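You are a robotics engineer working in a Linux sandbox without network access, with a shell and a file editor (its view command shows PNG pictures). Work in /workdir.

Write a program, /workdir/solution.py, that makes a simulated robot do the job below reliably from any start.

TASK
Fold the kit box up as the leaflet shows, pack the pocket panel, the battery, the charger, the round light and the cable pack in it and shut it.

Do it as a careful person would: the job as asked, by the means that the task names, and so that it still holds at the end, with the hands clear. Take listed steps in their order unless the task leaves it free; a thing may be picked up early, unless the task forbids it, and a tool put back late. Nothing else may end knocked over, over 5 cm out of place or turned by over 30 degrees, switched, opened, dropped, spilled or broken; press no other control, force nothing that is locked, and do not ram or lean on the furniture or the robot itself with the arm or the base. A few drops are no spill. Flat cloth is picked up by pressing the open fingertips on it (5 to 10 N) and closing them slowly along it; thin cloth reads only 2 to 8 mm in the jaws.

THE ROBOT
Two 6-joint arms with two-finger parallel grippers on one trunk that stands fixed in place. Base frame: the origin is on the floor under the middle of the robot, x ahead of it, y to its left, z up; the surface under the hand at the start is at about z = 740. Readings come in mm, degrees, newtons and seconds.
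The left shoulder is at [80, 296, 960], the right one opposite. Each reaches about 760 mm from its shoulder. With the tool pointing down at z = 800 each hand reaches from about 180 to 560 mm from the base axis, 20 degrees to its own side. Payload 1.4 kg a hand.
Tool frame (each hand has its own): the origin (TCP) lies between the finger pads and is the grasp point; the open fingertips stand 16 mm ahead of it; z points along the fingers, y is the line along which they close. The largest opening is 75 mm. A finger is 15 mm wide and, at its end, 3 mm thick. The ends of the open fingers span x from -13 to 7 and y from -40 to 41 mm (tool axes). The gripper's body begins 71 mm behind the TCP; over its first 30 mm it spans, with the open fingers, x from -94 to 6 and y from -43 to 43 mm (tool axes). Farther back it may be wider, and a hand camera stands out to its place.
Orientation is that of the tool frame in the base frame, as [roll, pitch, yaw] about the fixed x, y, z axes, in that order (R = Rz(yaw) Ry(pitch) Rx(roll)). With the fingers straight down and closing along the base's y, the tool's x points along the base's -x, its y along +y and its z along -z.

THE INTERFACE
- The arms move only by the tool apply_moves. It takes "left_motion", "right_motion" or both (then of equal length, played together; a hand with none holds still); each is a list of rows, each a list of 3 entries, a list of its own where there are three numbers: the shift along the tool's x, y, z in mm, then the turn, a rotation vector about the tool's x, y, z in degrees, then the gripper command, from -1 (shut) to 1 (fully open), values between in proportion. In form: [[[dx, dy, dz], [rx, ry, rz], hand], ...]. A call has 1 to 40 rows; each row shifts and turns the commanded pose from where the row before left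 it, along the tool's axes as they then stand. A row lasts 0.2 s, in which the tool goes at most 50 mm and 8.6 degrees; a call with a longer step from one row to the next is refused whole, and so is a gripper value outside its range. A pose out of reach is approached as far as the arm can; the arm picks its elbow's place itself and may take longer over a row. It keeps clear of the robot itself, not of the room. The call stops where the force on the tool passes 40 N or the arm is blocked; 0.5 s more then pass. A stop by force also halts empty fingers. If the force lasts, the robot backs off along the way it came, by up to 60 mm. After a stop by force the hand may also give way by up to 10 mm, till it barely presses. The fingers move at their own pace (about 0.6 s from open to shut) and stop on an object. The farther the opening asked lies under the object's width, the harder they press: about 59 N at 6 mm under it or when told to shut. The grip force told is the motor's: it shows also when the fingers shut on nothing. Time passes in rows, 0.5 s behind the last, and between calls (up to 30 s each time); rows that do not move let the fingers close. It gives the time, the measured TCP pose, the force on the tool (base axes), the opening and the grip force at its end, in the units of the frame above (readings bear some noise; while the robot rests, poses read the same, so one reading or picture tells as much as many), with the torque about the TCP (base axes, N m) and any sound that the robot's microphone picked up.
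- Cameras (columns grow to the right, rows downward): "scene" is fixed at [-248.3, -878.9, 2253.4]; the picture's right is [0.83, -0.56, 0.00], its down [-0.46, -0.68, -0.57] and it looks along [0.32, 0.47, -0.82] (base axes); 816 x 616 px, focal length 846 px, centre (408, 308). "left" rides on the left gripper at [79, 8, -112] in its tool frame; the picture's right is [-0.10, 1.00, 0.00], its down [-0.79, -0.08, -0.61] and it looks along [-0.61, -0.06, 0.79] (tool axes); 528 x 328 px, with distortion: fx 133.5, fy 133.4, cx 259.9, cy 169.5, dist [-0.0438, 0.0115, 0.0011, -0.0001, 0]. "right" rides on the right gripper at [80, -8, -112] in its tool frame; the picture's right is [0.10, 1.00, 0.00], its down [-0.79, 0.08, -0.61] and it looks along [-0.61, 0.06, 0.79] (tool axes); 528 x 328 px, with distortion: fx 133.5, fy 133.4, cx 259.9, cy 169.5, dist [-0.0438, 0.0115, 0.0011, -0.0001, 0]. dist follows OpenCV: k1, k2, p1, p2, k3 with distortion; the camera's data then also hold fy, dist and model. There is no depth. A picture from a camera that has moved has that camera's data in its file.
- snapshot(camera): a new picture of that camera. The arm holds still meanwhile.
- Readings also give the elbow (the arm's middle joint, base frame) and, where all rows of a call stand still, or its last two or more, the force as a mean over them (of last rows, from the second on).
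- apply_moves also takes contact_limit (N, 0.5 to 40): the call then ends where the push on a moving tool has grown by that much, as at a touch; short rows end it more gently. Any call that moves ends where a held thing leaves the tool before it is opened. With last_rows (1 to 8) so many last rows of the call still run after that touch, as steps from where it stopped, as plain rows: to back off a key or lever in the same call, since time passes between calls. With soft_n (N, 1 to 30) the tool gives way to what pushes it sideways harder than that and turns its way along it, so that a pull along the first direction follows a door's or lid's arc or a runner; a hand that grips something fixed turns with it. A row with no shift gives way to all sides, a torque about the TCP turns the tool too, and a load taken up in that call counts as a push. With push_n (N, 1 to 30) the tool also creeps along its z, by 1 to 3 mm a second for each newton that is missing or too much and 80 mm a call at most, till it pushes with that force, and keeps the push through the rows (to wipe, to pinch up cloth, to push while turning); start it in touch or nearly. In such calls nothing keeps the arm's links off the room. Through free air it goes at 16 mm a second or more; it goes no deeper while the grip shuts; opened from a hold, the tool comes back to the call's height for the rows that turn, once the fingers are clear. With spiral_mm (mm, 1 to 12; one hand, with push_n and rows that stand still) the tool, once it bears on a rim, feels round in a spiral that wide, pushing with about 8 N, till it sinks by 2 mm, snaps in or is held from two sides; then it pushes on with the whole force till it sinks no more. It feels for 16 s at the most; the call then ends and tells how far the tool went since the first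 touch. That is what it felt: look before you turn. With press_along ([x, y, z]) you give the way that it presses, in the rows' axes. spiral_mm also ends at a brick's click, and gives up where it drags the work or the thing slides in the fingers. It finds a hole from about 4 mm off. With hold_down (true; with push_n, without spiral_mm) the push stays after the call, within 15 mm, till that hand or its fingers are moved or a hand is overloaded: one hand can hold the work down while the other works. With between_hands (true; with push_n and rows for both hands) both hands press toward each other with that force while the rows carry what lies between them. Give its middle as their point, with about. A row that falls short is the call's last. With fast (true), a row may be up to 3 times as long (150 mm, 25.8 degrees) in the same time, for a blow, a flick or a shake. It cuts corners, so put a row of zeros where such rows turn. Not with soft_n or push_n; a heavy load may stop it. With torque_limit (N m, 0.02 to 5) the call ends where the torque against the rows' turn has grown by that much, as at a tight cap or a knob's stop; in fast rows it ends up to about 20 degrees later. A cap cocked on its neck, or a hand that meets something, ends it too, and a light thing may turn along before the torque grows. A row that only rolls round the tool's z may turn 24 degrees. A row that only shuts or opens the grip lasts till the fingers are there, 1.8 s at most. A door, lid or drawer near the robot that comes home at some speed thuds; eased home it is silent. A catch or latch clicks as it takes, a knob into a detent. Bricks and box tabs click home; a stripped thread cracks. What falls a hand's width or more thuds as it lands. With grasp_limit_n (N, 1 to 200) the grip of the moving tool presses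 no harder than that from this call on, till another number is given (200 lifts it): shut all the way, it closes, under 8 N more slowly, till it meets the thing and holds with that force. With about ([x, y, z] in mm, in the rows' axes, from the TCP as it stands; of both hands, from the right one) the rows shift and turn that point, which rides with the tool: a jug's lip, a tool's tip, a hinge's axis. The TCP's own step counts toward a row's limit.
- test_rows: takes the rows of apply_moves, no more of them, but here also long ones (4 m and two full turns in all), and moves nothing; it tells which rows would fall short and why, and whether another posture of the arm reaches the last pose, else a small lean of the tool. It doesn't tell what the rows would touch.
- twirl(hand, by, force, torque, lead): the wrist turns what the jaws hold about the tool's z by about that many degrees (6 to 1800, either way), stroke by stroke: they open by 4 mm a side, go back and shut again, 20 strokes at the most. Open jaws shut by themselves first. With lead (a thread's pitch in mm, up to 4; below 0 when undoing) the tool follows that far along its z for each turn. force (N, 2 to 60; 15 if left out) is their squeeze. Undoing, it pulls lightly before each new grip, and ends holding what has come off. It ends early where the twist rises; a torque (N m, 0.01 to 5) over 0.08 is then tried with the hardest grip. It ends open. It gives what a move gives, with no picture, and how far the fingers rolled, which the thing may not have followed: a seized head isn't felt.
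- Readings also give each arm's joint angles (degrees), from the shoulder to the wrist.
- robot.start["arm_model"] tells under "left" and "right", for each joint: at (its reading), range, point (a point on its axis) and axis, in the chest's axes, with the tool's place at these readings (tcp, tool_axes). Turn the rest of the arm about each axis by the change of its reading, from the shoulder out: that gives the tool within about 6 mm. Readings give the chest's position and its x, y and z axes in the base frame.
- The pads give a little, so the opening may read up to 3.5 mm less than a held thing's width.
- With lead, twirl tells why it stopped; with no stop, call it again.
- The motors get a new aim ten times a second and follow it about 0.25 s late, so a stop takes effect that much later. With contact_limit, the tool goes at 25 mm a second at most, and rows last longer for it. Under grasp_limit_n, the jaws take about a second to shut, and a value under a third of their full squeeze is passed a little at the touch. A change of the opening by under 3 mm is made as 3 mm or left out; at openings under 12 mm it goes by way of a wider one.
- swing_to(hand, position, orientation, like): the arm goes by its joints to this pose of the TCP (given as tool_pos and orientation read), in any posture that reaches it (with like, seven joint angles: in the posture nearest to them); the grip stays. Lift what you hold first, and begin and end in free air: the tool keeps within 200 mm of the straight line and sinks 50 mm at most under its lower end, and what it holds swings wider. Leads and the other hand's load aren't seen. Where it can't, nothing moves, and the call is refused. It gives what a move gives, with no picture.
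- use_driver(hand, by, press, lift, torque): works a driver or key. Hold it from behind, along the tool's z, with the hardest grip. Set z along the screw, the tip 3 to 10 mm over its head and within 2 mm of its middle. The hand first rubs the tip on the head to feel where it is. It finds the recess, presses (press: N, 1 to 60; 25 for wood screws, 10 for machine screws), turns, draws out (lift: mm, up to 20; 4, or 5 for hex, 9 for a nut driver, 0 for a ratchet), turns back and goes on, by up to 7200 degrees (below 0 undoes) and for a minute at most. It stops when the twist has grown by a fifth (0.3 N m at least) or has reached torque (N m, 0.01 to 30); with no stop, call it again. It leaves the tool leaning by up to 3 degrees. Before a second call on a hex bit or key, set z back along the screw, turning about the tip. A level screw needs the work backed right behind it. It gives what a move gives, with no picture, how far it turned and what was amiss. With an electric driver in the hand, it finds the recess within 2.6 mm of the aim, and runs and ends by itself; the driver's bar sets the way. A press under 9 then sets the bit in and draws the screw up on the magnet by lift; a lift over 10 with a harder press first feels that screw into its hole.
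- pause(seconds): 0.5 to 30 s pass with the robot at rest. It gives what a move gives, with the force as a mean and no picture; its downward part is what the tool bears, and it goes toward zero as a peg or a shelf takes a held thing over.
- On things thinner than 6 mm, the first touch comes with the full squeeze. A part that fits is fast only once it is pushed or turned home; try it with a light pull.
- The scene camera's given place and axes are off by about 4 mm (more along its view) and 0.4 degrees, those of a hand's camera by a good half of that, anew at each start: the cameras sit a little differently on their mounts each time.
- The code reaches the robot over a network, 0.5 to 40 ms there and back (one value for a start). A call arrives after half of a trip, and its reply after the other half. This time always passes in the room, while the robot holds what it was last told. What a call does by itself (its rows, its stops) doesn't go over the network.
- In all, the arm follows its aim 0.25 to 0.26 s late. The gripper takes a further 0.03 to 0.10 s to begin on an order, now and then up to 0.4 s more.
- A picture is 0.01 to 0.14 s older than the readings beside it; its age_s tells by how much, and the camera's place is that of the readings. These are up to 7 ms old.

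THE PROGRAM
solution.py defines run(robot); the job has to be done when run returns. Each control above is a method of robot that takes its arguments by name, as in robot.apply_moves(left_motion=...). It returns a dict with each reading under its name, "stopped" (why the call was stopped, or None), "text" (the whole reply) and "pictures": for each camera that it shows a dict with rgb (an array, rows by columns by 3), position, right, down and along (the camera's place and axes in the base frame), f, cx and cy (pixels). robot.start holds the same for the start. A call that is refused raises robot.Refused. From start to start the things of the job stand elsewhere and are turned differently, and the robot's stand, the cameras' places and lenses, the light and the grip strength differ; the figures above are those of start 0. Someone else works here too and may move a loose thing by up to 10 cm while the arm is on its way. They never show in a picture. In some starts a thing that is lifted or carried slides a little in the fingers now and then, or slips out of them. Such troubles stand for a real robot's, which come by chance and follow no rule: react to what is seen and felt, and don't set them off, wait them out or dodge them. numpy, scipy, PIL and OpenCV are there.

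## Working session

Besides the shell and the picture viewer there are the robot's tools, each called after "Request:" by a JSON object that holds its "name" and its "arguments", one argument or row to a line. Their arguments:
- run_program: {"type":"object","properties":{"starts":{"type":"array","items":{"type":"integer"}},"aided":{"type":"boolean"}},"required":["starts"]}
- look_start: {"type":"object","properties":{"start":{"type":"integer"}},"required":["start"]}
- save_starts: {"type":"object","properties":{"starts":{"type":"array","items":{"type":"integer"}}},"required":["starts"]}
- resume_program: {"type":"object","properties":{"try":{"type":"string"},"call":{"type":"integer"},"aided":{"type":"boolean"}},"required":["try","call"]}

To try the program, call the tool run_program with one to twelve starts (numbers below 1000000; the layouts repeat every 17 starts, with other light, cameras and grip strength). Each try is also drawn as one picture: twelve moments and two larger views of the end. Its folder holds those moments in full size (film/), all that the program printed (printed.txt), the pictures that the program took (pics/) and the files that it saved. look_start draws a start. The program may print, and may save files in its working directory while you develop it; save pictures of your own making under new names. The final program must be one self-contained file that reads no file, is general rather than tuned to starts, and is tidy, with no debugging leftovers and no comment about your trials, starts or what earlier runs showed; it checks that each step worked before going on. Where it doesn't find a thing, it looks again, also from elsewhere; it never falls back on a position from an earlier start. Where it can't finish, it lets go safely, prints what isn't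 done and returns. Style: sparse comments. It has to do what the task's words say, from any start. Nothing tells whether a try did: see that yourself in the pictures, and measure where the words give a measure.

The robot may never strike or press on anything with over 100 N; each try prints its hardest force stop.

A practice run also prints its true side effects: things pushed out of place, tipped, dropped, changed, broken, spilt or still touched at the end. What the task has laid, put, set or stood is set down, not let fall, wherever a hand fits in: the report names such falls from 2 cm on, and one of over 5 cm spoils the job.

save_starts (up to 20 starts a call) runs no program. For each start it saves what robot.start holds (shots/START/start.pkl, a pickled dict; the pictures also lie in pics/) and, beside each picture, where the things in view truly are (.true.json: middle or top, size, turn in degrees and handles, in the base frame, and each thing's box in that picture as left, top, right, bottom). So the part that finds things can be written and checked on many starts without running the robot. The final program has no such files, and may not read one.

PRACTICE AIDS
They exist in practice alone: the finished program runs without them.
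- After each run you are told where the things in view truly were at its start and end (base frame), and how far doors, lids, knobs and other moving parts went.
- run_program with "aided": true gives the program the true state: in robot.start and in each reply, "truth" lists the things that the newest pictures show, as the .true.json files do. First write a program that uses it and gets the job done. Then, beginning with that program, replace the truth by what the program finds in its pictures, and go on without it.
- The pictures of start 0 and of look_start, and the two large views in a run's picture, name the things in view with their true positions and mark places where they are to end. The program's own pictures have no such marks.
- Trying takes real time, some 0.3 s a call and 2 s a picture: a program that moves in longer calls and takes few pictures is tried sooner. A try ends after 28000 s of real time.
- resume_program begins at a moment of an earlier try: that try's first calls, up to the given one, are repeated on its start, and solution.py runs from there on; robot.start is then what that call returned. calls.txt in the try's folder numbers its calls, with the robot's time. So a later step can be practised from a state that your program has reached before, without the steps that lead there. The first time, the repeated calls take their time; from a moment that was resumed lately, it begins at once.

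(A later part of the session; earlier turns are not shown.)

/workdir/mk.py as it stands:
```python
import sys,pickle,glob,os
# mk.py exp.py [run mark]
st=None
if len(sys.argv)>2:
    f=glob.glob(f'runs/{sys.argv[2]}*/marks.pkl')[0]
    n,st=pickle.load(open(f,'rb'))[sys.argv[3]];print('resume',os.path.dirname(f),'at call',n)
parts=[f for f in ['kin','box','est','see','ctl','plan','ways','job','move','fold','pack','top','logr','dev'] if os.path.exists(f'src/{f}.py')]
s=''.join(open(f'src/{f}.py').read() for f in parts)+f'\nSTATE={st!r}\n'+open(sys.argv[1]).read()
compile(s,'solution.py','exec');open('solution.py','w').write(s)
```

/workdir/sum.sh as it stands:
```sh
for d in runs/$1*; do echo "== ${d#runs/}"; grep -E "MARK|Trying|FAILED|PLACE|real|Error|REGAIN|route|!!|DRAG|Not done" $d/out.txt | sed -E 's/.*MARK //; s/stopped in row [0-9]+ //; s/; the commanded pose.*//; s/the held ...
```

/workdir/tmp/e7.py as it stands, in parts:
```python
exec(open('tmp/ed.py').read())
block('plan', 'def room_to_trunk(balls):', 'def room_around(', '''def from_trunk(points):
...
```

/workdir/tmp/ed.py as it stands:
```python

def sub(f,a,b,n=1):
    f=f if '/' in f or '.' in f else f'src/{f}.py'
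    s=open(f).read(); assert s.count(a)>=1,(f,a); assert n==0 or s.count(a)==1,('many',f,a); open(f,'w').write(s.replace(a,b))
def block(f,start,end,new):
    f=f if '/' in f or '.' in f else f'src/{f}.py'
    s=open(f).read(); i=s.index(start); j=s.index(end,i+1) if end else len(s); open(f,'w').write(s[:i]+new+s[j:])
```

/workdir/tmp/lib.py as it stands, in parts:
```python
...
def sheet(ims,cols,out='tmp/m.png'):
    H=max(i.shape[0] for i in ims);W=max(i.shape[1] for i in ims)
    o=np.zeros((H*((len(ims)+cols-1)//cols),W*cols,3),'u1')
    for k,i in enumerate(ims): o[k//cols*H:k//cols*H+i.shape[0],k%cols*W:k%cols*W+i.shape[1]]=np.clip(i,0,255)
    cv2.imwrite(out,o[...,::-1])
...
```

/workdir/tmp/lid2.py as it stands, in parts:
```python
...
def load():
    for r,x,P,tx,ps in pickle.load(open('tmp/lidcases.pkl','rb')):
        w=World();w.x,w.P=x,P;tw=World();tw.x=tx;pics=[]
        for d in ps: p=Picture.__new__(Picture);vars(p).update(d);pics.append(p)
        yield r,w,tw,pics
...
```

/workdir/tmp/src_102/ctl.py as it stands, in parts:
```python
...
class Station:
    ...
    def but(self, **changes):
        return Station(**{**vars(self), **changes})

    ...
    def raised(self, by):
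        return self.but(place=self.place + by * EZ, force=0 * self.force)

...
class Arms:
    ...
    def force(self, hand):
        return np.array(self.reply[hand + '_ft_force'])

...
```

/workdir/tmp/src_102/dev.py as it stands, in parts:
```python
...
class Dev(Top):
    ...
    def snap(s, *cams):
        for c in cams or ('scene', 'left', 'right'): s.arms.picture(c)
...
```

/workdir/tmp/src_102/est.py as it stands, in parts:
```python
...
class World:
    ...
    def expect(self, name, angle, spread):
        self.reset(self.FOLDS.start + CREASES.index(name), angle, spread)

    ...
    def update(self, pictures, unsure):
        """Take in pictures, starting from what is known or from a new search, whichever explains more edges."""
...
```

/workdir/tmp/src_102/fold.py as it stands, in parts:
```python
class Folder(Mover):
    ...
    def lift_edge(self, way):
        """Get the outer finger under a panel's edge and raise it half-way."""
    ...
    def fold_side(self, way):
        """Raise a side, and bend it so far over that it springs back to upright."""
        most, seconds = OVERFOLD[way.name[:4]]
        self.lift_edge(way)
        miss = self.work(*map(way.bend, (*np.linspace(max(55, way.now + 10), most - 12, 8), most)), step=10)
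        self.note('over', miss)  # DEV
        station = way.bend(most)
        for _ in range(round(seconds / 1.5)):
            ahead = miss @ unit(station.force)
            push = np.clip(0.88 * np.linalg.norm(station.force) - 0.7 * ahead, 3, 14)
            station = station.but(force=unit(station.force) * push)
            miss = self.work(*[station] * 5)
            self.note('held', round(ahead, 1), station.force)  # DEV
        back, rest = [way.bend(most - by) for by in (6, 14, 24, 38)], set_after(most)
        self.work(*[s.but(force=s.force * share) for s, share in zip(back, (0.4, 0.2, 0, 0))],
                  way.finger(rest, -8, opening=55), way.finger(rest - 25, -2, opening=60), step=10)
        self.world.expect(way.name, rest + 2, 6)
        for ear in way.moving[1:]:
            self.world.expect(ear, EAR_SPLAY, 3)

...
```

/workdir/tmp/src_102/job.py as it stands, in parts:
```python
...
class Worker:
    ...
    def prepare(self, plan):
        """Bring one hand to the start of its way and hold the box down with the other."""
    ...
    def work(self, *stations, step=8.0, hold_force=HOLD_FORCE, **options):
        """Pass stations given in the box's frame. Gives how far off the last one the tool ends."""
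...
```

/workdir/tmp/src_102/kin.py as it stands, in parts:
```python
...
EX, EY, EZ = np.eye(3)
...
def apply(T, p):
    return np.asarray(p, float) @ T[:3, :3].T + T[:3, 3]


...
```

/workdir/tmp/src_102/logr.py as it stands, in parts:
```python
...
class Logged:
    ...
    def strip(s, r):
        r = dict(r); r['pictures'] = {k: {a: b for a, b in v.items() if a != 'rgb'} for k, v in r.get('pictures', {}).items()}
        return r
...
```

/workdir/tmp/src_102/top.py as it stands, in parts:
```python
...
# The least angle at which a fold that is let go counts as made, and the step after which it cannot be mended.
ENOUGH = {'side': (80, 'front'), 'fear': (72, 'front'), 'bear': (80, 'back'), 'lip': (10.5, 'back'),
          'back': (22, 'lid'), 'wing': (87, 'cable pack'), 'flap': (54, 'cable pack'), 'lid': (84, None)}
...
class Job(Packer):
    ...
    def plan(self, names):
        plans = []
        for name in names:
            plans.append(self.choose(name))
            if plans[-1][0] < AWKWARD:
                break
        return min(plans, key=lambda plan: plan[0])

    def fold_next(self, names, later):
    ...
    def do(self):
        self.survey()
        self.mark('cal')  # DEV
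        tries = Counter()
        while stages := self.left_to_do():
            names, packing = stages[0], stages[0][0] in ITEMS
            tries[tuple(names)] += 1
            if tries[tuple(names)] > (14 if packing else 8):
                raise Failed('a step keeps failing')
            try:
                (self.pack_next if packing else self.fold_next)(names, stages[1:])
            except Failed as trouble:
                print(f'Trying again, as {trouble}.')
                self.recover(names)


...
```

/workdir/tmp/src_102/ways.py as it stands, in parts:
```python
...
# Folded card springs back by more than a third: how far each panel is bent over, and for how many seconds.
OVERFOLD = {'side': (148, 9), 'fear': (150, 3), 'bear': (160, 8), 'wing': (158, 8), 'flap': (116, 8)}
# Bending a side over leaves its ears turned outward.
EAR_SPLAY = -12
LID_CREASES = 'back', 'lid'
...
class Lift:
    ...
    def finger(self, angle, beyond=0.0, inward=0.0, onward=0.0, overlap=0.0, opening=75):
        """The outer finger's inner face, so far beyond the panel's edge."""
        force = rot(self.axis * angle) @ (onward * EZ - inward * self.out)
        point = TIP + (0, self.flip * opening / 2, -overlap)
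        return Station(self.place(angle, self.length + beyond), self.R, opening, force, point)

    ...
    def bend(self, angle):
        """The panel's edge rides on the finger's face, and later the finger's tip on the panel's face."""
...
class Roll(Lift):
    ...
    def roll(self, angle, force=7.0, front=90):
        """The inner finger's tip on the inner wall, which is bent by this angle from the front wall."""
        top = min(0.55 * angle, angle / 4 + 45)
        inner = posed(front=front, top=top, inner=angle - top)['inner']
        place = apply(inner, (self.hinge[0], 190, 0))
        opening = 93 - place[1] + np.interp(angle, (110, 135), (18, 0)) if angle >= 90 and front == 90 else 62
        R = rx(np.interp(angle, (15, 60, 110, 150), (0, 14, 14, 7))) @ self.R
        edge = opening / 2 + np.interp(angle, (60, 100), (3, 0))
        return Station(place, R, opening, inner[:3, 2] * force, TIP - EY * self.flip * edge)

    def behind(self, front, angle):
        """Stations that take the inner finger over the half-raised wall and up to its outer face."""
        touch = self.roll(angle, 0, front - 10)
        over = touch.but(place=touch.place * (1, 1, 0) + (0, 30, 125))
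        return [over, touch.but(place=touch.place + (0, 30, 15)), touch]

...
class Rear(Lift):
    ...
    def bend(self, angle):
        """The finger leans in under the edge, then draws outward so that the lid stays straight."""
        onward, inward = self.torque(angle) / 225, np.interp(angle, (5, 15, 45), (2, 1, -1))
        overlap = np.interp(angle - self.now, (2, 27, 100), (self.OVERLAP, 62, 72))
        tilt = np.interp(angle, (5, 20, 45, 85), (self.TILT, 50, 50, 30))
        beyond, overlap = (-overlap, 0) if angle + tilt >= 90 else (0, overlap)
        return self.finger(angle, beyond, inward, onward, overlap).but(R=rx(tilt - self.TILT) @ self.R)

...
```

```bash
cd /workdir && for d in runs/102*; do echo "== ${d#runs/}"; grep -E "PLAN|Trying|FAILED|!!|REGAIN" $d/out.txt | awk '/PLAN/{p=$2} !/PLAN/{print p": "$0}' | sed -E 's/Trying again, as //; s/stopped in row [0-9]+ //; s/\(the readings.*//; s/; the commanded pose.*//; s/the held thing left the tool/LOST/; s/REGAIN.*\[\(/REGAIN (/' | grep -v LOST | tr '\n' ';' | cut -c1-500; echo; done; sed -n '/PLAN front/,$p' runs/102_start226/out.txt | sed -E 's/(side.|bear.)=[0-9~-]+ ?//g' | grep -vE " (held|down|hold) " | cut -c1-170 | head -42
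```

```text
== 102_start217
side-: the finger slipped over the edge.;

== 102_start218
flap: a finger came down on the pocket panel.;

== 102_start219
back: REGAIN ('back', 33), ('lid', 17)];wing+: REGAIN ('lid', 7), ('wing+', 90)];

== 102_start220
side-: !! 63 (left hand): the force on the tool passed its limit at 40 N ;side-: a hand was held up.;wing-: REGAIN ('back', 46), ('lid', -6)];flap: an arm was held up on its way.;

== 102_start224
side-: the finger slipped over the edge.;flap: the finger slipped over the edge.;flap: an arm was held up on its way.;

== 102_start225
wing+: REGAIN ('back', 49), ('lid', -11)];wing+: the hands find no room.;flap: an arm was held up on its way.;

== 102_start226
front: the tabs did not click into their slots.;front: the tabs did not click into their slots.;front: the tabs did not click into their slots.;front: the tabs did not click into their slots.;front: the tabs did not click into their slots.;front: the tabs did not click into their slots.;front: the tabs did not click into their slots.;front: the tabs did not click into their slots.;front: FAILED a step keeps failing ['do'];

== 102_start227
wing-: REGAIN ('lid', 0)];

== 102_start238
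side-: !! 50 (right hand): the force on the tool passed its limit at 40 N ;side-: a hand was held up.;wing-: REGAIN ('lid', -1)];

== 102_start244

PLAN front left [ 0.  91.5] flip 1 lean 0 cost 0.1 [  0.    0.1  15.    0.  -60. ]
434s look [127, 142] #153 b343,68,-1  | est [341.5  68.8  -0.9] fear+=87~2 fear-=87~4 
442s edge [ 2.9  0.4 -2.2] #156 b343,68,-1 FW=4 iw=3 wt=3 F [ 1.   8.8 -1. ] w75
444s seat [ 0.5 -1.9 -0.8] #157 b343,68,-1 FW=1 iw=1 wt=1 F [-1.6 -0.1  0.7] w75
447s edge [ 1.9 -0.3 -2.1] #158 b343,68,-1 FW=10 iw=6 wt=7 F [ 0.1  4.9 -1.3] w75
449s seat [ 1.6 -2.4 -0.6] #159 b343,68,-1 FW=1 iw=1 wt=1 F [ 0.7 -0.4  0.4] w75
453s edge [ 3.2 -1.6  0.6] #160 b343,68,-1 FW=19 iw=12 wt=13 F [3.2 5.8 0.4] w75
456s seat [ 0.8 -0.5  0.1] #161 b343,68,-1 FW=5 iw=1 wt=1 F [ 0.2 -0.2 -0.4] w75
461s edge [ 1.6 -0.1 -0.7] #163 b343,68,-1 FW=32 iw=13 wt=14 F [-1.3  5.4  1.4] w75
464s up [ 1.6  3.7 -1.1] #164 b343,68,-1 FW=91 lfe=94 rfe=98 wt=16 F [-1.6  5.9 -1.1] w30
470s behind #166 b343,68,-1 FW=44 iw=1 lfe=85 wt=2 F [-0.9  2.1  2.9] w63
474s roll90 [ 3.1 -4.3  0.1] #167 b343,68,-1 FW=91 iw=20 lfe=99 rs=85 wt=65 F [ 0.4 -0.5  5.1] w63
476s roll148 [ 2.4 -0.9  2.1] #168 b343,68,-1 iw=78 lfe=93 rfe=93 rs=87 wt=67 F [1.4 0.8 3.6] w30
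479s squeezed #169 b344,68,-1 iw=114 lfe=90 rfe=90 F [ 0.9 -0.9 -1.6] w8
486s stroked #171 b344,68,-1 wt=65 F [-1.1 -0.2 27.7] w9
493s pressed #172 b344,68,-1 FW=52 iw=68 lfe=85 rfe=85 wt=37 F [ 0.7  0.3 -1.2] w0
501s stroked #175 b344,68,-1 FW=24 iw=106 lfe=96 rfe=94 rs=85 wt=55 F [-3.  -2.3  6.5] w0
508s pressed #176 b344,68,-1 FW=18 iw=67 lfe=85 rfe=85 wt=36 F [ 0.7 -0.1 -0.7] w0
516s stroked #179 b344,68,-1 lfe=83 wt=35 F [0.2 0.1 4.9] w0
523s pressed #180 b344,68,-1 iw=63 F [ 0.5 -0.3 -2.7] w0
Trying again, as the tabs did not click into their slots.
route 14.1 [59. -2. 62.] [18  0  0]
regain [297, 288, 206] [291, 287, 206] [342.  69.  -1.] [('top', 56), ('inner', 42)]
534s look [297, 288, 206] #187 b344,68,-1  | est [342.1  69.2  -0.8] front=16~1 top=45~6 inner=52~5 fear+=85~2 fear-=87~5 
PLAN front left [15.  91.5] flip 1 lean 0 cost 0.2 [  0.    0.1  15.    0.  -60. ]
545s look [277, 158] #190 b344,68,-1  | est [341.9  69.1  -0.8] front=16~1 top=38~4 inner=59~4 fear+=85~1 fear-=88~5 
551s edge [ 2.1 -3.3  1.2] #193 b344,68,-1  F [-1.1 -0.1 -0.7] w52
554s up [ 2.4 -7.4  2.1] #194 b344,68,-1  F [1.6 0.4 0. ] w30
560s behind #196 b344,68,-1  F [0.7 1.2 0.8] w63
564s roll90 [ 4.4  1.2 -1.5] #197 b344,68,-1  F [-2.   2.   0.5] w63
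566s roll148 [  6.7 -11.5   1.6] #198 b344,68,-1  F [ 2.7 -2.5 -0.8] w30
569s squeezed #199 b344,68,-1 lfe=70 F [ 1.7 -1.  -0.6] w0
576s stroked #201 b344,68,-1 lfe=63 F [-0.3 -1.   0.3] w0
582s pressed #202 b344,68,-1 lfe=68 wt=33 F [ 0.3 -0.4 -0.8] w0
590s stroked #205 b344,68,-1 lfe=60 ls=82 F [ 0.6 -0.6  2.8] w0
597s pressed #206 b344,68,-1 lfe=68 F [-0.2 -0.9 -0.6] w0
606s stroked #209 b344,68,-1 lfe=60 F [-1.3  0.3  0.2] w0
612s pressed #210 b344,68,-1 lfe=68 F [-0.4  0.1 -0.3] w0
Trying again, as the tabs did not click into their slots.
route 13.9 [67. -2. 62.] [10  0  0]
regain [287, 282, 195] [290, 284, 196] [342.  69.  -1.] [('top', 33), ('inner', 63)]
622s look [287, 282, 195] #217 b344,68,-1  | est [341.9  69.5  -0.7] front=12~2 top=47~7 inner=50~6 fear+=83~4 fear-=88~6 
```

```bash
cd /workdir && cat > tmp/fr.py <<'E'
import re,glob,sys
for f in sorted(sum([glob.glob(f'runs/{r}*/out.txt') for r in sys.argv[1:]],[])):
    st={};out=[]
    for l in open(f):
        st.update(re.findall(r'\b(iw|wt|FW)=(-?\d+)',l.split('|')[0]))
        if l.startswith('PLAN front'): out.append(re.sub(r'\s+',' ',l[11:].split('lean')[0]).replace('91.5','').replace('flip ',''))
        m=re.match(r'\d+s (up|behind|roll90|roll148|squeezed|stroked|pressed)( \[[^\]]*\])?',l)
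        if m:
            F=re.search(r'F \[([^\]]*)',l)[1].split()
            miss=' m%.0f,%.0f'%tuple(map(float,m[2].strip(' []').split()[1:])) if m[2] and m[1]!='up' else ''
            out.append(f"{m[1][:2]} {st.get('wt')}/{st.get('iw')}{miss}"+(f" F{float(F[2]):.0f}" if m[1] in('squeezed','stroked') else '')+('*' if 'click' in l else ''))
    if out: print(f[5:-8].replace('start',''),' | '.join(out[:8]))
E
python3 tmp/fr.py 079 084 097 102
```

```text
079_120 left [-15. ] 1  | up 18/12 | be 5/1 | ro 73/13 m1,-1 | ro 98/48 m2,2 | sq 70/110 F3 | st 81/99 F10* | pr 90/90
079_121 left [-15. ] 1  | up 15/12 | be 1/1 | ro 72/14 m-1,2 | ro 98/43 m-1,6 | sq 70/110 F3 | st 81/100 F23* | pr 81/97
079_122 left [-15. ] 1  | up 25/9 | be 13/2 | ro 73/14 m-1,-1 | ro 98/42 m-0,3 | sq 70/111 F3 | st 70/107 F13 | pr 88/91*
079_123 left [-15. ] 1  | up 24/10 | be 11/2 | ro 74/13 m-3,-1 | ro 98/44 m-0,2 | sq 69/111 F-4 | st 73/99 F15 | pr 70/109
079_124 left [ 0. ] 1  | up 16/13 | be 2/1 | ro 74/13 m-2,-2 | ro 98/44 m-1,4 | sq 70/110 F2 | st 80/100 F28* | pr 87/92
079_127 left [-15. ] 1  | up 27/9 | be 15/3 | ro 77/14 m-1,-2 | ro 98/47 m0,2 | sq 70/110 F3 | st 81/99 F15* | pr 88/91
084_128 left [-15. ] 1  | up 17/13 | be 4/1 | ro 73/14 m-1,-1 | ro 98/41 m-1,4 | sq 70/110 F4 | st 82/99 F13* | pr 84/95
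084_130 left [-15. ] 1  | up 26/11 | be 11/2 | ro 75/14 m-2,-4 | ro 98/45 m-0,0 | sq 70/110 F-3 | st 80/101 F22 | pr 90/90*
084_131 left [-15. ] 1  | up 18/12 | be 4/1 | ro 76/13 m2,-3 | ro 98/46 m0,1 | sq 70/110 F3 | st 70/110 F12 | pr 91/89*
084_132 left [-15. ] 1  | up 18/12 | be 6/2 | ro 76/14 m-2,-2 | ro 98/48 m1,5 | sq 70/110 F2 | st 70/110 F11 | pr 70/110
084_134 left [-15. ] 1  | up 15/12 | be 2/1 | ro 74/14 m-1,-2 | ro 97/48 m0,4 | sq 70/110 F4 | st 82/98 F12* | pr 86/94
084_135 left [-15. ] 1  | up 18/12 | be 5/1 | ro 80/13 m-2,-4 | ro 98/46 m-2,2 | sq 70/111 F4 | st 78/102 F27 | pr 86/94*
097_210 right [15. ] -1  | up 18/12 | be 5/1 | ro 72/13 m-0,-0 | ro 98/45 m1,3 | sq 70/110 F8 | st 81/99 F10* | pr 86/93
097_221 left [15. ] 1  | up 25/10 | be 12/3 | ro 74/14 m-4,-2 | ro 98/45 m-2,2 | sq 71/109 F10 | st 70/109 F14 | pr 70/109
102_217 left [ 0. ] 1  | up 16/13 | be 3/1 | ro 73/14 m-2,-2 | ro 98/46 m0,2 | sq 71/110 F3 | st 82/98 F12* | pr 88/91
102_218 left [-15. ] 1  | up 15/11 | be 4/1 | ro 76/13 m1,-2 | ro 98/48 m1,2 | sq 69/111 F3 | st 76/93 F18 | pr 89/90*
102_219 left [-15. ] 1  | up 20/11 | be 7/3 | ro 74/14 m0,-2 | ro 98/48 m1,1 | sq 71/109 F12 | st 82/99 F14* | pr 82/99
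102_220 left [-15. ] 1  | up 13/12 | be 1/1 | ro 78/13 m-1,-2 | ro 98/49 m-1,2 | sq 70/110 F4 | st 70/110 F28 | pr 70/108
102_224 left [-15. ] 1  | up 15/11 | be 4/1 | ro 73/13 m0,-1 | ro 98/47 m1,1 | sq 71/109 F3 | st 80/100 F24* | pr 86/93
102_225 left [ 0. ] 1  | up 15/12 | be 2/1 | ro 74/14 m-2,-2 | ro 98/43 m-1,2 | sq 70/110 F5 | st 78/103 F28 | pr 85/94*
102_226 left [ 0. ] 1  | up 16/13 | be 2/1 | ro 65/20 m-4,0 | ro 67/78 m-1,2 | sq 67/114 F-2 | st 65/114 F28 | pr 37/68
102_227 right [-15. ] -1  | up 17/14 | be 4/1 | ro 75/13 m-0,-2 | ro 98/46 m1,4 | sq 70/110 F5 | st 81/100 F28* | pr 90/90
102_238 left [ 0. ] 1  | up 15/12 | be 1/1 | ro 75/13 m-1,-0 | ro 98/46 m-0,4 | sq 70/110 F7 | st 78/102 F30 | pr 87/92*
102_244 right [ 0. ] -1  | up 32/8 | be 17/2 | ro 74/13 m-5,-2 | ro 98/42 m-1,3 | sq 70/110 F6 | st 70/109 F12 | pr 70/109
```

```bash
cd /workdir && cat > tmp/fr2.py <<'E'
import re,glob,sys
for f in sorted(sum([glob.glob(f'runs/{r}*/out.txt') for r in sys.argv[1:]],[])):
    st={};out=[]
    for l in open(f):
        st.update(re.findall(r'\b(ls|rs|lfe|rfe)=(-?\d+)',l.split('|')[0]))
        m=re.match(r'\d+s (behind|roll90|roll148)',l)
        if m: out.append(f"s{st['ls']},{st['rs']} e{st['lfe']},{st['rfe']}")
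    if out: print(f[5:-8].replace('start',''),' | '.join(out[:3]))
E
python3 tmp/fr2.py 079 084 097 102 | paste - - | column -t -s$'\t'; grep -E "PLAN side| over |MARK side" -A1 runs/102_start226/out.txt | grep -E "over|held|PLAN" | cut -c1-130
```

```text
PLAN side+ left [101.5  70. ] flip 1 lean 0 cost 5.9 [  0.2   1.   30.  -30.  -30. ]
80s over [-5.3 -0.3  1.6] #34 b307,-2,6 lbe=-15 lfe=-15 ls=143 F [ 5.9  0.  14.1] w30
81s held 1.5 [-5.4  0.  -8.6] #35 b307,-2,6 lbe=-22 lfe=-22 ls=144 F [ 2.5  0.1 10.5] w30
PLAN side- right [-101.5   35. ] flip 1 lean 0 cost 9.9 [ 2.8  1.  30.  30.  60. ]
235s over [ 0.2 -0.5  3. ] #76 b363,34,-8 rbe=-15 rfe=-15 rs=143 F [-5.8  3.  13.8] w30
237s held -2.5 [  6.9   0.  -11. ] #77 b363,34,-8 rbe=-27 rfe=-27 rs=146 F [-7.  -0.6 11. ] w30
PLAN fear- left flip -1 lean 0 skew 15 last 150 cost 2.1 [   2.1    0.     0.    60.  -180. ]bash: column: command not found
```

```bash
cd /workdir && python3 tmp/fr2.py 079 084 097 102; sh sum.sh 102_start226 420
```

```text
079_120 s87,88 e90,85 | s87,88 e96,96 | s87,90 e92,92
079_121 s86,88 e90,85 | s86,88 e95,95 | s86,90 e91,91
079_122 s87,86 e85,85 | s87,86 e96,96 | s87,90 e92,92
079_123 s86,85 e85,85 | s86,85 e96,97 | s86,90 e91,92
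079_124 s87,87 e85,90 | s87,87 e96,97 | s87,90 e92,92
079_127 s87,85 e85,85 | s87,87 e95,95 | s87,90 e91,91
084_128 s87,86 e85,85 | s87,86 e97,98 | s87,91 e93,93
084_130 s87,86 e85,85 | s87,86 e96,97 | s87,90 e92,92
084_131 s88,87 e85,85 | s88,87 e95,95 | s88,90 e92,92
084_132 s87,87 e90,85 | s87,87 e96,95 | s87,90 e92,92
084_134 s87,86 e85,85 | s87,86 e97,97 | s90,90 e92,92
084_135 s88,86 e90,85 | s88,88 e96,97 | s88,90 e91,91
097_210 s87,87 e85,85 | s87,87 e95,95 | s90,87 e91,92
097_221 s87,88 e85,85 | s87,88 e96,96 | s90,88 e92,92
102_217 s88,86 e85,91 | s88,86 e96,97 | s88,90 e92,92
102_218 s87,86 e90,85 | s87,86 e97,98 | s87,90 e91,91
102_219 s87,86 e85,85 | s87,86 e98,98 | s90,90 e91,91
102_220 s86,87 e85,85 | s86,87 e95,96 | s86,90 e91,91
102_224 s88,87 e85,85 | s88,87 e96,96 | s88,90 e90,90
102_225 s87,87 e90,85 | s87,87 e96,96 | s87,90 e92,92
102_226 s84,87 e85,98 | s84,85 e99,98 | s84,87 e93,93
102_227 s87,88 e85,85 | s87,88 e96,96 | s87,90 e92,92
102_238 s87,87 e90,85 | s87,87 e95,94 | s87,90 e92,92
102_244 s87,87 e85,90 | s87,87 e96,94 | s90,87 e92,92
== 102_start226
cal 20;side+ 44;PLACE 8 [362 50 -8];PLACE 9 [362 30 -8];side- 86;fear- 97;bear+ 108;bear- 119;bear- 130;PLACE 0 [334 70 0];fear+ 150;TRY the tabs did not click into their slots.;route 14.1 [59 -2 62] [18 0 0];TRY the tabs did not click into their slots.;route 13.9 [67 -2 62] [10 0 0];TRY the tabs did not click into their slots.;route 12.4 [61 -1 63] [10 0 0];TRY the tabs did not click into their slots.;route 20.8 [80
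```

```bash
cd /workdir && cat > tmp/e8.py <<'E'
exec(open('tmp/ed.py').read())
sub('ways', '''        """The inner finger's tip on the inner wall, which is bent by this angle from the front wall."""
''', '''        """The inner finger's tip on the inner wall, which is bent by this angle from the front wall.

        It pushes near the two creases at first, so that the outer one yields even where an ear props it.
        """
''')
sub('ways', '''        place = apply(inner, (self.hinge[0], 190, 0))
''', '''        nearer = np.interp(front, (50, 90), (0, 18)) * np.interp(angle, (95, 135), (1, 0))
        force *= np.interp(angle, (20, 50), (1, 45 / (45 - nearer)))
        place = apply(inner, (self.hinge[0], 190 - nearer, 0))
''')
E
python3 tmp/e8.py && cat > exp/front.py <<'E'
def main(d):
    d.fold_next(['front'], [['lip']])
E
python3 mk.py exp/front.py 102_start226 fear+
```

```text
resume runs/102_start226 at call 150
```

Request:
{"name": "resume_program", "arguments": {
  "try": "102_start226",
  "call": 150,
  "aided": true
}}

```text
start 226: the program ran to its end; ended at 523 s after 32 calls; force stops 0; side effects: kb box is still touched; picture: runs/103_start226/film.png
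truly, at the start (base frame, mm): kit box middle [312.0, -6.0, 741.0], turned -177.0 degrees; pocket panel middle [521.0, -407.0, 748.0], turned -94.0 degrees; kit box inside top [312.0, -8.0, 743.0], turned -177.0 degrees; battery middle [523.0, -518.0, 749.0], turned -165.0 degrees; charger middle [212.0, 313.0, 749.0], turned -4.0 degrees; round light middle [395.0, 323.0, 749.0], turned -27.0 degrees; cable pack middle [289.0, 366.0, 749.0], turned -3.0 degrees; kit box wall top middle [305.0, 142.0, 741.0], turned to -0.0 degrees (shut 90.0, open 0.0); kit box inner wall middle [303.0, 171.0, 741.0], turned to -0.0 degrees (shut 90.0, open 0.0); kit box front wall middle [306.0, 112.0, 741.0], turned to -0.0 degrees (shut 90.0, open 0.0); kit box back wall middle [318.0, -124.0, 741.0], turned to -0.0 degrees (shut 90.0, open 0.0); kit box right front ear middle [178.0, 105.0, 741.0], turned to -0.0 degrees (shut 90.0, open 0.0); kit box left front ear middle [434.0, 117.0, 741.0], turned to -0.0 degrees (shut 90.0, open 0.0); kit box lid middle [323.0, -237.0, 741.0], turned to 0.0 degrees (shut 90.0, open 0.0); kit box right back ear middle [190.0, -130.0, 741.0], turned to 0.0 degrees (shut 90.0, open 0.0); kit box right lid wing middle [206.0, -246.0, 741.0], turned to 0.0 degrees (shut 90.0, open 0.0)
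truly, at the end (base frame, mm): kit box middle [343.0, 68.0, 741.0], turned 179.0 degrees; pocket panel middle [521.0, -407.0, 748.0], turned -94.0 degrees; kit box inside top [343.0, 66.0, 743.0], turned 179.0 degrees; battery middle [523.0, -518.0, 749.0], turned -165.0 degrees; charger middle [212.0, 313.0, 749.0], turned -4.0 degrees; round light middle [395.0, 323.0, 749.0], turned -27.0 degrees; cable pack middle [289.0, 366.0, 749.0], turned -3.0 degrees; kit box back wall middle [342.0, -50.0, 742.0], turned to 0.2 degrees (shut 90.0, open 0.0); kit box inner wall middle [345.0, 199.0, 792.0], turned to 59.8 degrees (shut 90.0, open 0.0); kit box right back ear middle [267.0, -17.0, 771.0], turned to 94.5 degrees (shut 90.0, open 0.0); kit box left back ear middle [419.0, -19.0, 772.0], turned to 94.6 degrees (shut 90.0, open 0.0); kit box front wall middle [345.0, 184.0, 753.0], turned to 24.5 degrees (shut 90.0, open 0.0); kit box wall top middle [345.0, 210.0, 766.0], turned to 32.5 degrees (shut 90.0, open 0.0); kit box right front ear middle [270.0, 160.0, 771.0], turned to 85.1 degrees (shut 90.0, open 0.0); kit box left front ear middle [421.0, 157.0, 772.0], turned to 85.0 degrees (shut 90.0, open 0.0); kit box right side middle [239.0, 69.0, 768.0], turned to 84.5 degrees (shut 90.0, open 0.0)
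truly, parts that move: kit box wall top turns from 90 (shut) to 0 (open) degrees: -0 at the start, -0 to 67.9 on the way, 32.5 at the end; kit box inner wall turns from 90 (shut) to 0 (open) degrees: -0 at the start, -0 to 116.2 on the way, 59.8 at the end; kit box front wall turns from 90 (shut) to 0 (open) degrees: -0 at the start, -5.2 to 91 on the way, 24.5 at the end; kit box back wall turns from 90 (shut) to 0 (open) degrees: -0 at the start, -1 to 1.2 on the way, 0.2 at the end; kit box right front ear turns from 90 (shut) to 0 (open) degrees: -0 at the start, -29 to 149.5 on the way, 85.1 at the end; kit box left front ear turns from 90 (shut) to 0 (open) degrees: -0 at the start, -23 to 149.5 on the way, 85 at the end; kit box lid turns from 90 (shut) to 0 (open) degrees: 0 at the start, -0.1 to 0.8 on the way, 0.4 at the end; kit box right back ear turns from 90 (shut) to 0 (open) degrees: 0 at the start, -28.9 to 159.3 on the way, 94.5 at the end
```

```bash
cd /workdir; python3 tmp/fr.py 103; python3 tmp/fr2.py 103; grep -E "roll|squeezed" runs/103*/out.txt | cut -c1-150
```

```text
103_226 left [-15. ] 1  | up 15/12 | be 2/1 | ro 66/15 m-2,0 | ro 66/82 m1,-0 | sq 68/112 F-4 | st 64/116 F12 | pr 38/67
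103_226 s84,87 e95,85 | s84,85 e99,99 | s84,87 e93,93
472s roll90 [ 2.4 -2.   0. ] #167 b343,68,-1 FW=91 iw=15 lfe=99 rfe=99 rs=85 wt=66 F [-1.7  1.6  8.6] w45
476s roll148 [-0.1  0.6 -0.2] #169 b343,69,-1 iw=82 lfe=93 rfe=93 rs=87 F [1.1 1.9 4.5] w30
479s squeezed #170 b343,68,-1 iw=112 lfe=90 rfe=90 wt=68 F [ 1.7  0.3 -3.8] w8
```

```bash
cd /workdir && cat > exp/front2.py <<'E'
def main(d):
    way = d.prepare(d.plan(['front']))
    def tell(tag):
        d.snap('left', 'right', 'scene'); T = d.r.truth
        print(tag, *[f"{''.join(w[0] for w in n.split())}={T['kit box '+n]['now']:.1f}{'' if 'kit box '+n in d.r.fresh else '?'}" for n in ('front wall','wall top','inner wall','left side','right side','left front ear','right front ear')], d.lm, d.arms.force(d.hand))
    d.note = lambda *a, **k: 0
    d.lift_edge(way)
    d.work(*[way.bend(angle) for angle in (55, 65, 75, 85, 95, 105)], step=12); tell('up')
    d.work(way.finger(90, -10, 0, 1.5, 0, 40), way.finger(70, -6, opening=60), way.finger(45, 0, opening=60), way.finger(45, 0, opening=60).raised(35), step=15)
    d.work(*way.behind(43, 12), step=15); tell('behind')
    d.work(*[way.roll(12, 3.3, angle) for angle in np.linspace(55, 90, 4)], step=12); tell('12')
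    for a in (37, 55, 72, 90):
        d.work(way.roll(a), step=12); tell(a)
    for a, pull in ((105, 1), (120, 2)):
        s = way.roll(a); d.work(s.but(force=s.force * (1, 0, 1) - pull * EY), step=6); tell(a)
E
python3 mk.py exp/front2.py 102_start226 fear+
```

```text
resume runs/102_start226 at call 150
```

Request:
{"name": "resume_program", "arguments": {
  "try": "102_start226",
  "call": 150,
  "aided": true
}}

```text
start 226: the program ran to its end; ended at 478 s after 50 calls; force stops 0; side effects: kb box is still touched; kb box inner is still touched; picture: runs/104_start226/film.png
truly, at the start (base frame, mm): kit box middle [312.0, -6.0, 741.0], turned -177.0 degrees; pocket panel middle [521.0, -407.0, 748.0], turned -94.0 degrees; kit box inside top [312.0, -8.0, 743.0], turned -177.0 degrees; battery middle [523.0, -518.0, 749.0], turned -165.0 degrees; charger middle [212.0, 313.0, 749.0], turned -4.0 degrees; round light middle [395.0, 323.0, 749.0], turned -27.0 degrees; cable pack middle [289.0, 366.0, 749.0], turned -3.0 degrees; kit box wall top middle [305.0, 142.0, 741.0], turned to -0.0 degrees (shut 90.0, open 0.0); kit box inner wall middle [303.0, 171.0, 741.0], turned to -0.0 degrees (shut 90.0, open 0.0); kit box front wall middle [306.0, 112.0, 741.0], turned to -0.0 degrees (shut 90.0, open 0.0); kit box back wall middle [318.0, -124.0, 741.0], turned to -0.0 degrees (shut 90.0, open 0.0); kit box right front ear middle [178.0, 105.0, 741.0], turned to -0.0 degrees (shut 90.0, open 0.0); kit box left front ear middle [434.0, 117.0, 741.0], turned to -0.0 degrees (shut 90.0, open 0.0); kit box lid middle [323.0, -237.0, 741.0], turned to 0.0 degrees (shut 90.0, open 0.0); kit box right back ear middle [190.0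, -130.0, 741.0], turned to 0.0 degrees (shut 90.0, open 0.0); kit box right lid wing middle [206.0, -246.0, 741.0], turned to 0.0 degrees (shut 90.0, open 0.0)
truly, at the end (base frame, mm): kit box middle [343.0, 68.0, 741.0], turned 179.0 degrees; pocket panel middle [521.0, -407.0, 748.0], turned -94.0 degrees; kit box inside top [343.0, 66.0, 743.0], turned 179.0 degrees; battery middle [523.0, -518.0, 749.0], turned -165.0 degrees; charger middle [212.0, 313.0, 749.0], turned -4.0 degrees; round light middle [395.0, 323.0, 749.0], turned -27.0 degrees; cable pack middle [289.0, 366.0, 749.0], turned -3.0 degrees; kit box wall top middle [345.0, 155.0, 795.0], turned to 79.5 degrees (shut 90.0, open 0.0); kit box inner wall middle [344.0, 128.0, 786.0], turned to 32.8 degrees (shut 90.0, open 0.0); kit box front wall middle [345.0, 159.0, 768.0], turned to 90.6 degrees (shut 90.0, open 0.0); kit box back wall middle [342.0, -51.0, 741.0], turned to 0.2 degrees (shut 90.0, open 0.0); kit box right front ear middle [272.0, 155.0, 769.0], turned to 93.8 degrees (shut 90.0, open 0.0); kit box right back ear middle [269.0, -17.0, 769.0], turned to 94.6 degrees (shut 90.0, open 0.0); kit box left back ear middle [415.0, -19.0, 769.0], turned to 94.7 degrees (shut 90.0, open 0.0); kit box right side middle [241.0, 69.0, 768.0], turned to 88.2 degrees (shut 90.0, open 0.0); kit box left side middle [446.0, 66.0, 768.0], turned to 88.2 degrees (shut 90.0, open 0.0)
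truly, parts that move: kit box wall top turns from 90 (shut) to 0 (open) degrees: -0 at the start, -0 to 79.5 on the way, 79.5 at the end; kit box inner wall turns from 90 (shut) to 0 (open) degrees: -0 at the start, -0 to 33 on the way, 32.8 at the end; kit box front wall turns from 90 (shut) to 0 (open) degrees: -0 at the start, -0 to 92.2 on the way, 90.6 at the end; kit box back wall turns from 90 (shut) to 0 (open) degrees: -0 at the start, -0.5 to 0.2 on the way, 0.2 at the end; kit box right front ear turns from 90 (shut) to 0 (open) degrees: -0 at the start, -0 to 115.2 on the way, 93.8 at the end; kit box left front ear turns from 90 (shut) to 0 (open) degrees: -0 at the start, -0 to 105.6 on the way, 101.5 at the end; kit box lid turns from 90 (shut) to 0 (open) degrees: 0 at the start, 0 to 0.4 on the way, 0.4 at the end; kit box right back ear turns from 90 (shut) to 0 (open) degrees: 0 at the start, 0 to 94.6 on the way, 94.6 at the end
```

```bash
cd /workdir; cat runs/104*/out.txt | cut -c1-150; python3 - <<'E'
exec(open('tmp/lib.py').read())
fs=sorted(glob.glob('runs/104_start226/pics/*.png'))
L=[f for f in fs if 'left' in f][-3];R=[f for f in fs if 'right' in f][-3]
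sheet([cv2.resize(cv2.imread(f)[20:260,110:410,::-1],None,fx=2.2,fy=2.2) for f in (L,R)],2)
E
```

```text
PLAN front left [-15.   91.5] flip 1 lean 0 cost 0.2 [  0.    0.1  15.    0.  -60. ]
432s look [132, 146] #153 b343,68,-1 lbe=95 lfe=85 ls=84 rbe=95 rfe=85 rs=87 | est [341.8  68.6  -0.8] side+=83~0 fear+=87~2 bear+=93~1 side-=86~1 fea
435s hold [-1.4 -3.  -1.8] #154 b343,68,-1  F [1.4 0.6 0.7] w75
up fw=91.0 wt=15.6 iw=12.4 ls=83.8? rs=85.7 lfe=95.4 rfe=99.7 [ 2.   3.9 -0.7] [1.9 4.9 0.6]
behind fw=44.3 wt=2.4 iw=1.4 ls=83.0 rs=85.6 lfe=95.4? rfe=85.1 [ 1.7  0.4 -0.6] [-1.4  1.7  2.2]
12 fw=90.6 wt=11.0 iw=7.7 ls=83.0? rs=85.0 lfe=91.1 rfe=91.4 [ 1.4 -5.9  2.6] [-4.1  4.2  3.5]
37 fw=92.1 wt=29.7 iw=12.2 ls=83.0? rs=84.4 lfe=105.6 rfe=115.2 [ 1.6 -9.  -0.5] [-3.9  8.2  2.6]
55 fw=92.2 wt=45.5 iw=12.2 ls=83.0? rs=84.4 lfe=105.6 rfe=115.2 [ 1.3 -9.4 -2.1] [-3.8  5.5  3.5]
72 fw=91.8 wt=58.9 iw=12.3 ls=83.0? rs=84.4 lfe=103.2 rfe=109.7 [ 2.3 -7.7 -2.8] [-0.6  1.1  5.9]
90 fw=90.9 wt=70.0 iw=15.1 ls=83.0? rs=85.6 lfe=102.0 rfe=98.2 [ 2.3 -2.2 -2.2] [-1.2  1.   9.7]
105 fw=90.8 wt=71.1 iw=24.7 ls=86.9 rs=86.5 lfe=101.5? rfe=97.9 [2.6 3.  1.2] [ 1.6  2.2 12.2]
120 fw=90.6 wt=79.5 iw=32.8 ls=88.2 rs=88.2 lfe=101.5? rfe=93.8 [ 2.5 -4.9 -0.3] [-1.1  0.9  3.1]
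real 93 cpu 7 MB 168
```

View /workdir/tmp/m.png

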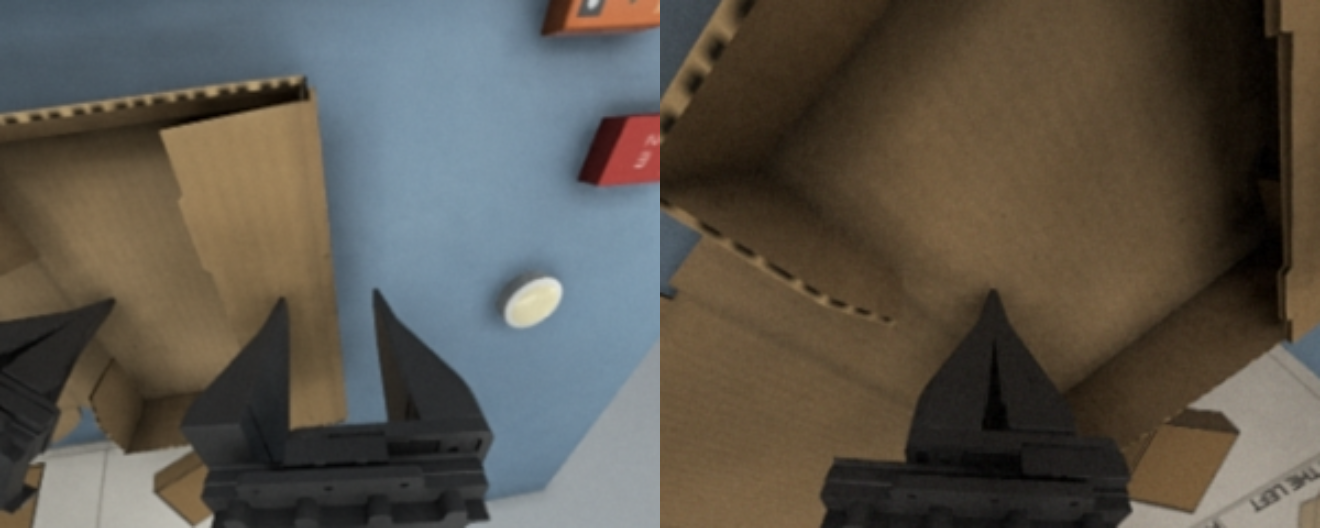

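```bash
cd /workdir && cp tmp/src_102/ways.py src/ways.py && cat > tmp/sd.py <<'E'
import re,glob,sys,pickle
rows=[]
for f in sorted(sum([glob.glob(f'runs/{r}*/out.txt') for r in sys.argv[1:]],[])):
    log=pickle.load(open(f.replace('out.txt','log.pkl'),'rb'));L=open(f).read().splitlines()
    off=max(int(x) for x in re.findall(r' #(\d+) ',' '.join(L)))-len(log)+1
    def true(n,name):
        for l in log[n-off::-1]:
            for t in l[2].get('truth',[]):
                if t['name']==name: return t['now']
    side=None
    for l in L:
        if l.startswith('PLAN'): side=l.split()[1] if 'side' in l else None;held=[]
        if not side: continue
        name='kit box '+('left' if '+' in side else 'right')+' side'
        if m:=re.search(r'held (\S+) \[([^\]]*)\] #(\d+).*F \[([^\]]*)',l):
            nrm=lambda s:sum(float(v)**2 for v in s.split())**.5
            held.append((float(m[1]),nrm(m[2]),true(int(m[3]),name),nrm(m[4])))
        if held and (m:=re.search(r'look.*#(\d+).*'+re.escape(side)+r'=(\S+)',l)):
            rows.append((true(int(m[1]),name),m[2],'a%.0f p%.0f F%.0f %.0f'%(held[-1][0],held[-1][1],held[-1][3],held[-1][2])));held=[]
for i,r in enumerate(sorted(rows)): print(*r,end='\n' if i%4==3 else ' | ')
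E
python3 tmp/sd.py 079 084 097 102
```

```text
83.3 83~1 a1 p3 F6 142 | 84.5 83~1 a1 p3 F7 143 | 84.8 84~0 a1 p3 F6 144 | 85.2 84~1 a1 p3 F6 144
85.3 84~0 a-0 p5 F7 144 | 85.5 84~0 a0 p4 F8 145 | 85.5 84~0 a1 p3 F8 145 | 85.5 85~0 a0 p5 F8 145
85.6 85~1 a0 p4 F7 145 | 85.8 84~0 a0 p3 F7 145 | 85.9 85~0 a0 p5 F8 146 | 86.0 85~0 a1 p4 F7 146
86.1 84~0 a-0 p6 F8 146 | 86.1 85~0 a-0 p4 F7 146 | 86.1 85~0 a-0 p6 F7 146 | 86.2 85~0 a0 p5 F7 146
86.2 85~0 a0 p6 F6 146 | 86.2 85~0 a1 p3 F7 146 | 86.2 85~1 a0 p6 F7 146 | 86.2 86~0 a0 p6 F8 146
86.3 84~1 a-0 p4 F7 146 | 86.3 84~1 a-0 p5 F7 146 | 86.3 84~1 a-0 p6 F8 146 | 86.4 85~0 a-0 p6 F8 146
86.5 85~0 a-1 p6 F8 146 | 86.5 85~1 a1 p3 F9 146 | 86.6 84~0 a0 p6 F9 146 | 86.6 85~0 a-0 p4 F8 146
86.6 85~0 a-0 p7 F10 147 | 86.6 87~1 a0 p5 F9 146 | 86.7 85~0 a1 p4 F9 147 | 86.7 86~0 a1 p4 F9 146
86.8 85~1 a-1 p8 F9 147 | 86.9 84~0 a0 p4 F7 147 | 86.9 85~1 a-0 p7 F8 147 | 86.9 86~0 a0 p6 F8 147
87.0 85~1 a-0 p7 F8 147 | 87.0 86~0 a-0 p8 F9 147 | 87.0 86~0 a-1 p8 F9 147 | 87.0 87~1 a1 p4 F9 147
87.2 86~1 a0 p5 F9 147 | 87.2 86~1 a0 p6 F8 147 | 87.4 86~1 a1 p3 F5 148 | 87.6 85~1 a0 p6 F10 148
87.6 86~0 a2 p3 F7 148 | 87.8 85~0 a1 p3 F5 149 | 87.9 85~0 a1 p4 F8 149 | 88.0 86~0 a1 p3 F7 149
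```

```bash
cd /workdir && cat > tmp/e9.py <<'E'
exec(open('tmp/ed.py').read())
sub('ways', "'side': (148, 9)", "'side': (151, 9)")
sub('ways', "EAR_SPLAY = -12", "EAR_SPLAY = -16")
sub('fold', "self.world.expect(ear, EAR_SPLAY, 3)", "self.world.expect(ear, EAR_SPLAY, 5)")
sub('fold', '''        """Raise a side, and bend it so far over that it springs back to upright."""
        most, seconds = OVERFOLD[way.name[:4]]
''', '''        """Raise a side, and bend it so far over that it springs back to upright; farther if it fell short before."""
        most, seconds = OVERFOLD[way.name[:4]]
        most += 3 * (way.now > 70)
''')
sub('fold', "self.world.expect(way.name, rest + 2, 6)", "self.world.expect(way.name, rest, 6)")
sub('top', "'side': (80, 'front')", "'side': (84, 'front')")
E
python3 tmp/e9.py; for s in 220 238; do grep -B6 -A1 "passed its limit" runs/102_start$s/out.txt | grep -E "PLAN|hold|down|edge|seat|over|held " | cut -c1-110 | tail -4; grep "PLAN side-" runs/102_start$s/out.txt; done; python3 - <<'E'
import pickle,numpy as np
for s,n,h in ((220,63,'left'),(238,50,'right')):
    log=pickle.load(open(f'/workdir/runs/102_start{s}/log.pkl','rb'))
    print(s,[ (i,log[i][2][h+'_ft_force']) for i in range(n-5,n) if 'left_ft_force' in log[i][2]],log[n-1][2][h+'_joint angles'])
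E
```

```text
160s seat [-1.5 -0.7 -0.1] #60 b396,-30,16 rs=1 F [ 1.1 -0.1 -1.7] w75
163s edge [ 0.6 -5.3 -0.5] #61 b397,-30,16 rs=16 F [-10.9  -2.3  -2. ] w75
165s seat [-1.  -0.5  0.4] #62 b397,-30,16 rs=3 F [ 0.4  0.6 -0.9] w75
Trying again, as a hand was held up.
PLAN side- right [-101.5  -70. ] flip -1 lean 0 cost 2.6 [ 0.6  0.1 15.  60.   0. ]
PLAN side- right [-101.5  -70. ] flip -1 lean 0 cost 3.7 [ 1.7  0.1 15.  60.   0. ]
PLAN side- left [-101.5   70. ] flip 1 lean 0 cost 3.8 [ 1.8  1.  30.  60.  30. ]
101s hold [-0.6  0.1  0.9] #48 b368,102,-27  F [ 0.7  0.2 -1.5] w75
103s down -0.1 #49 b368,102,-27  F [ 0.   1.7 23.5] w75
Trying again, as a hand was held up.
PLAN side- left [-101.5   70. ] flip 1 lean 0 cost 3.8 [ 1.8  1.  30.  60.  30. ]
PLAN side- left [-101.5   35. ] flip 1 lean 12 cost 4.5 [ 3.7  0.1 15.  60.   0. ]
220 [(58, [0.0, -0.1, 25.0]), (59, [6.3, 0.2, 24.4]), (60, [-0.1, -0.3, 26.2]), (61, [8.8, 2.1, 23.7]), (62, [0.5, -1.3, 25.8])] [36.4, 58.7, 0.0, 68.2, 39.0, 86.3, 9.7]
238 [(45, [3.7, 4.1, -0.3]), (48, [1.6, 1.1, 7.3]), (49, [2.7, 4.0, 23.0])] [45.1, 57.1, 0.0, 72.7, 26.4, 68.0, -61.3]
```

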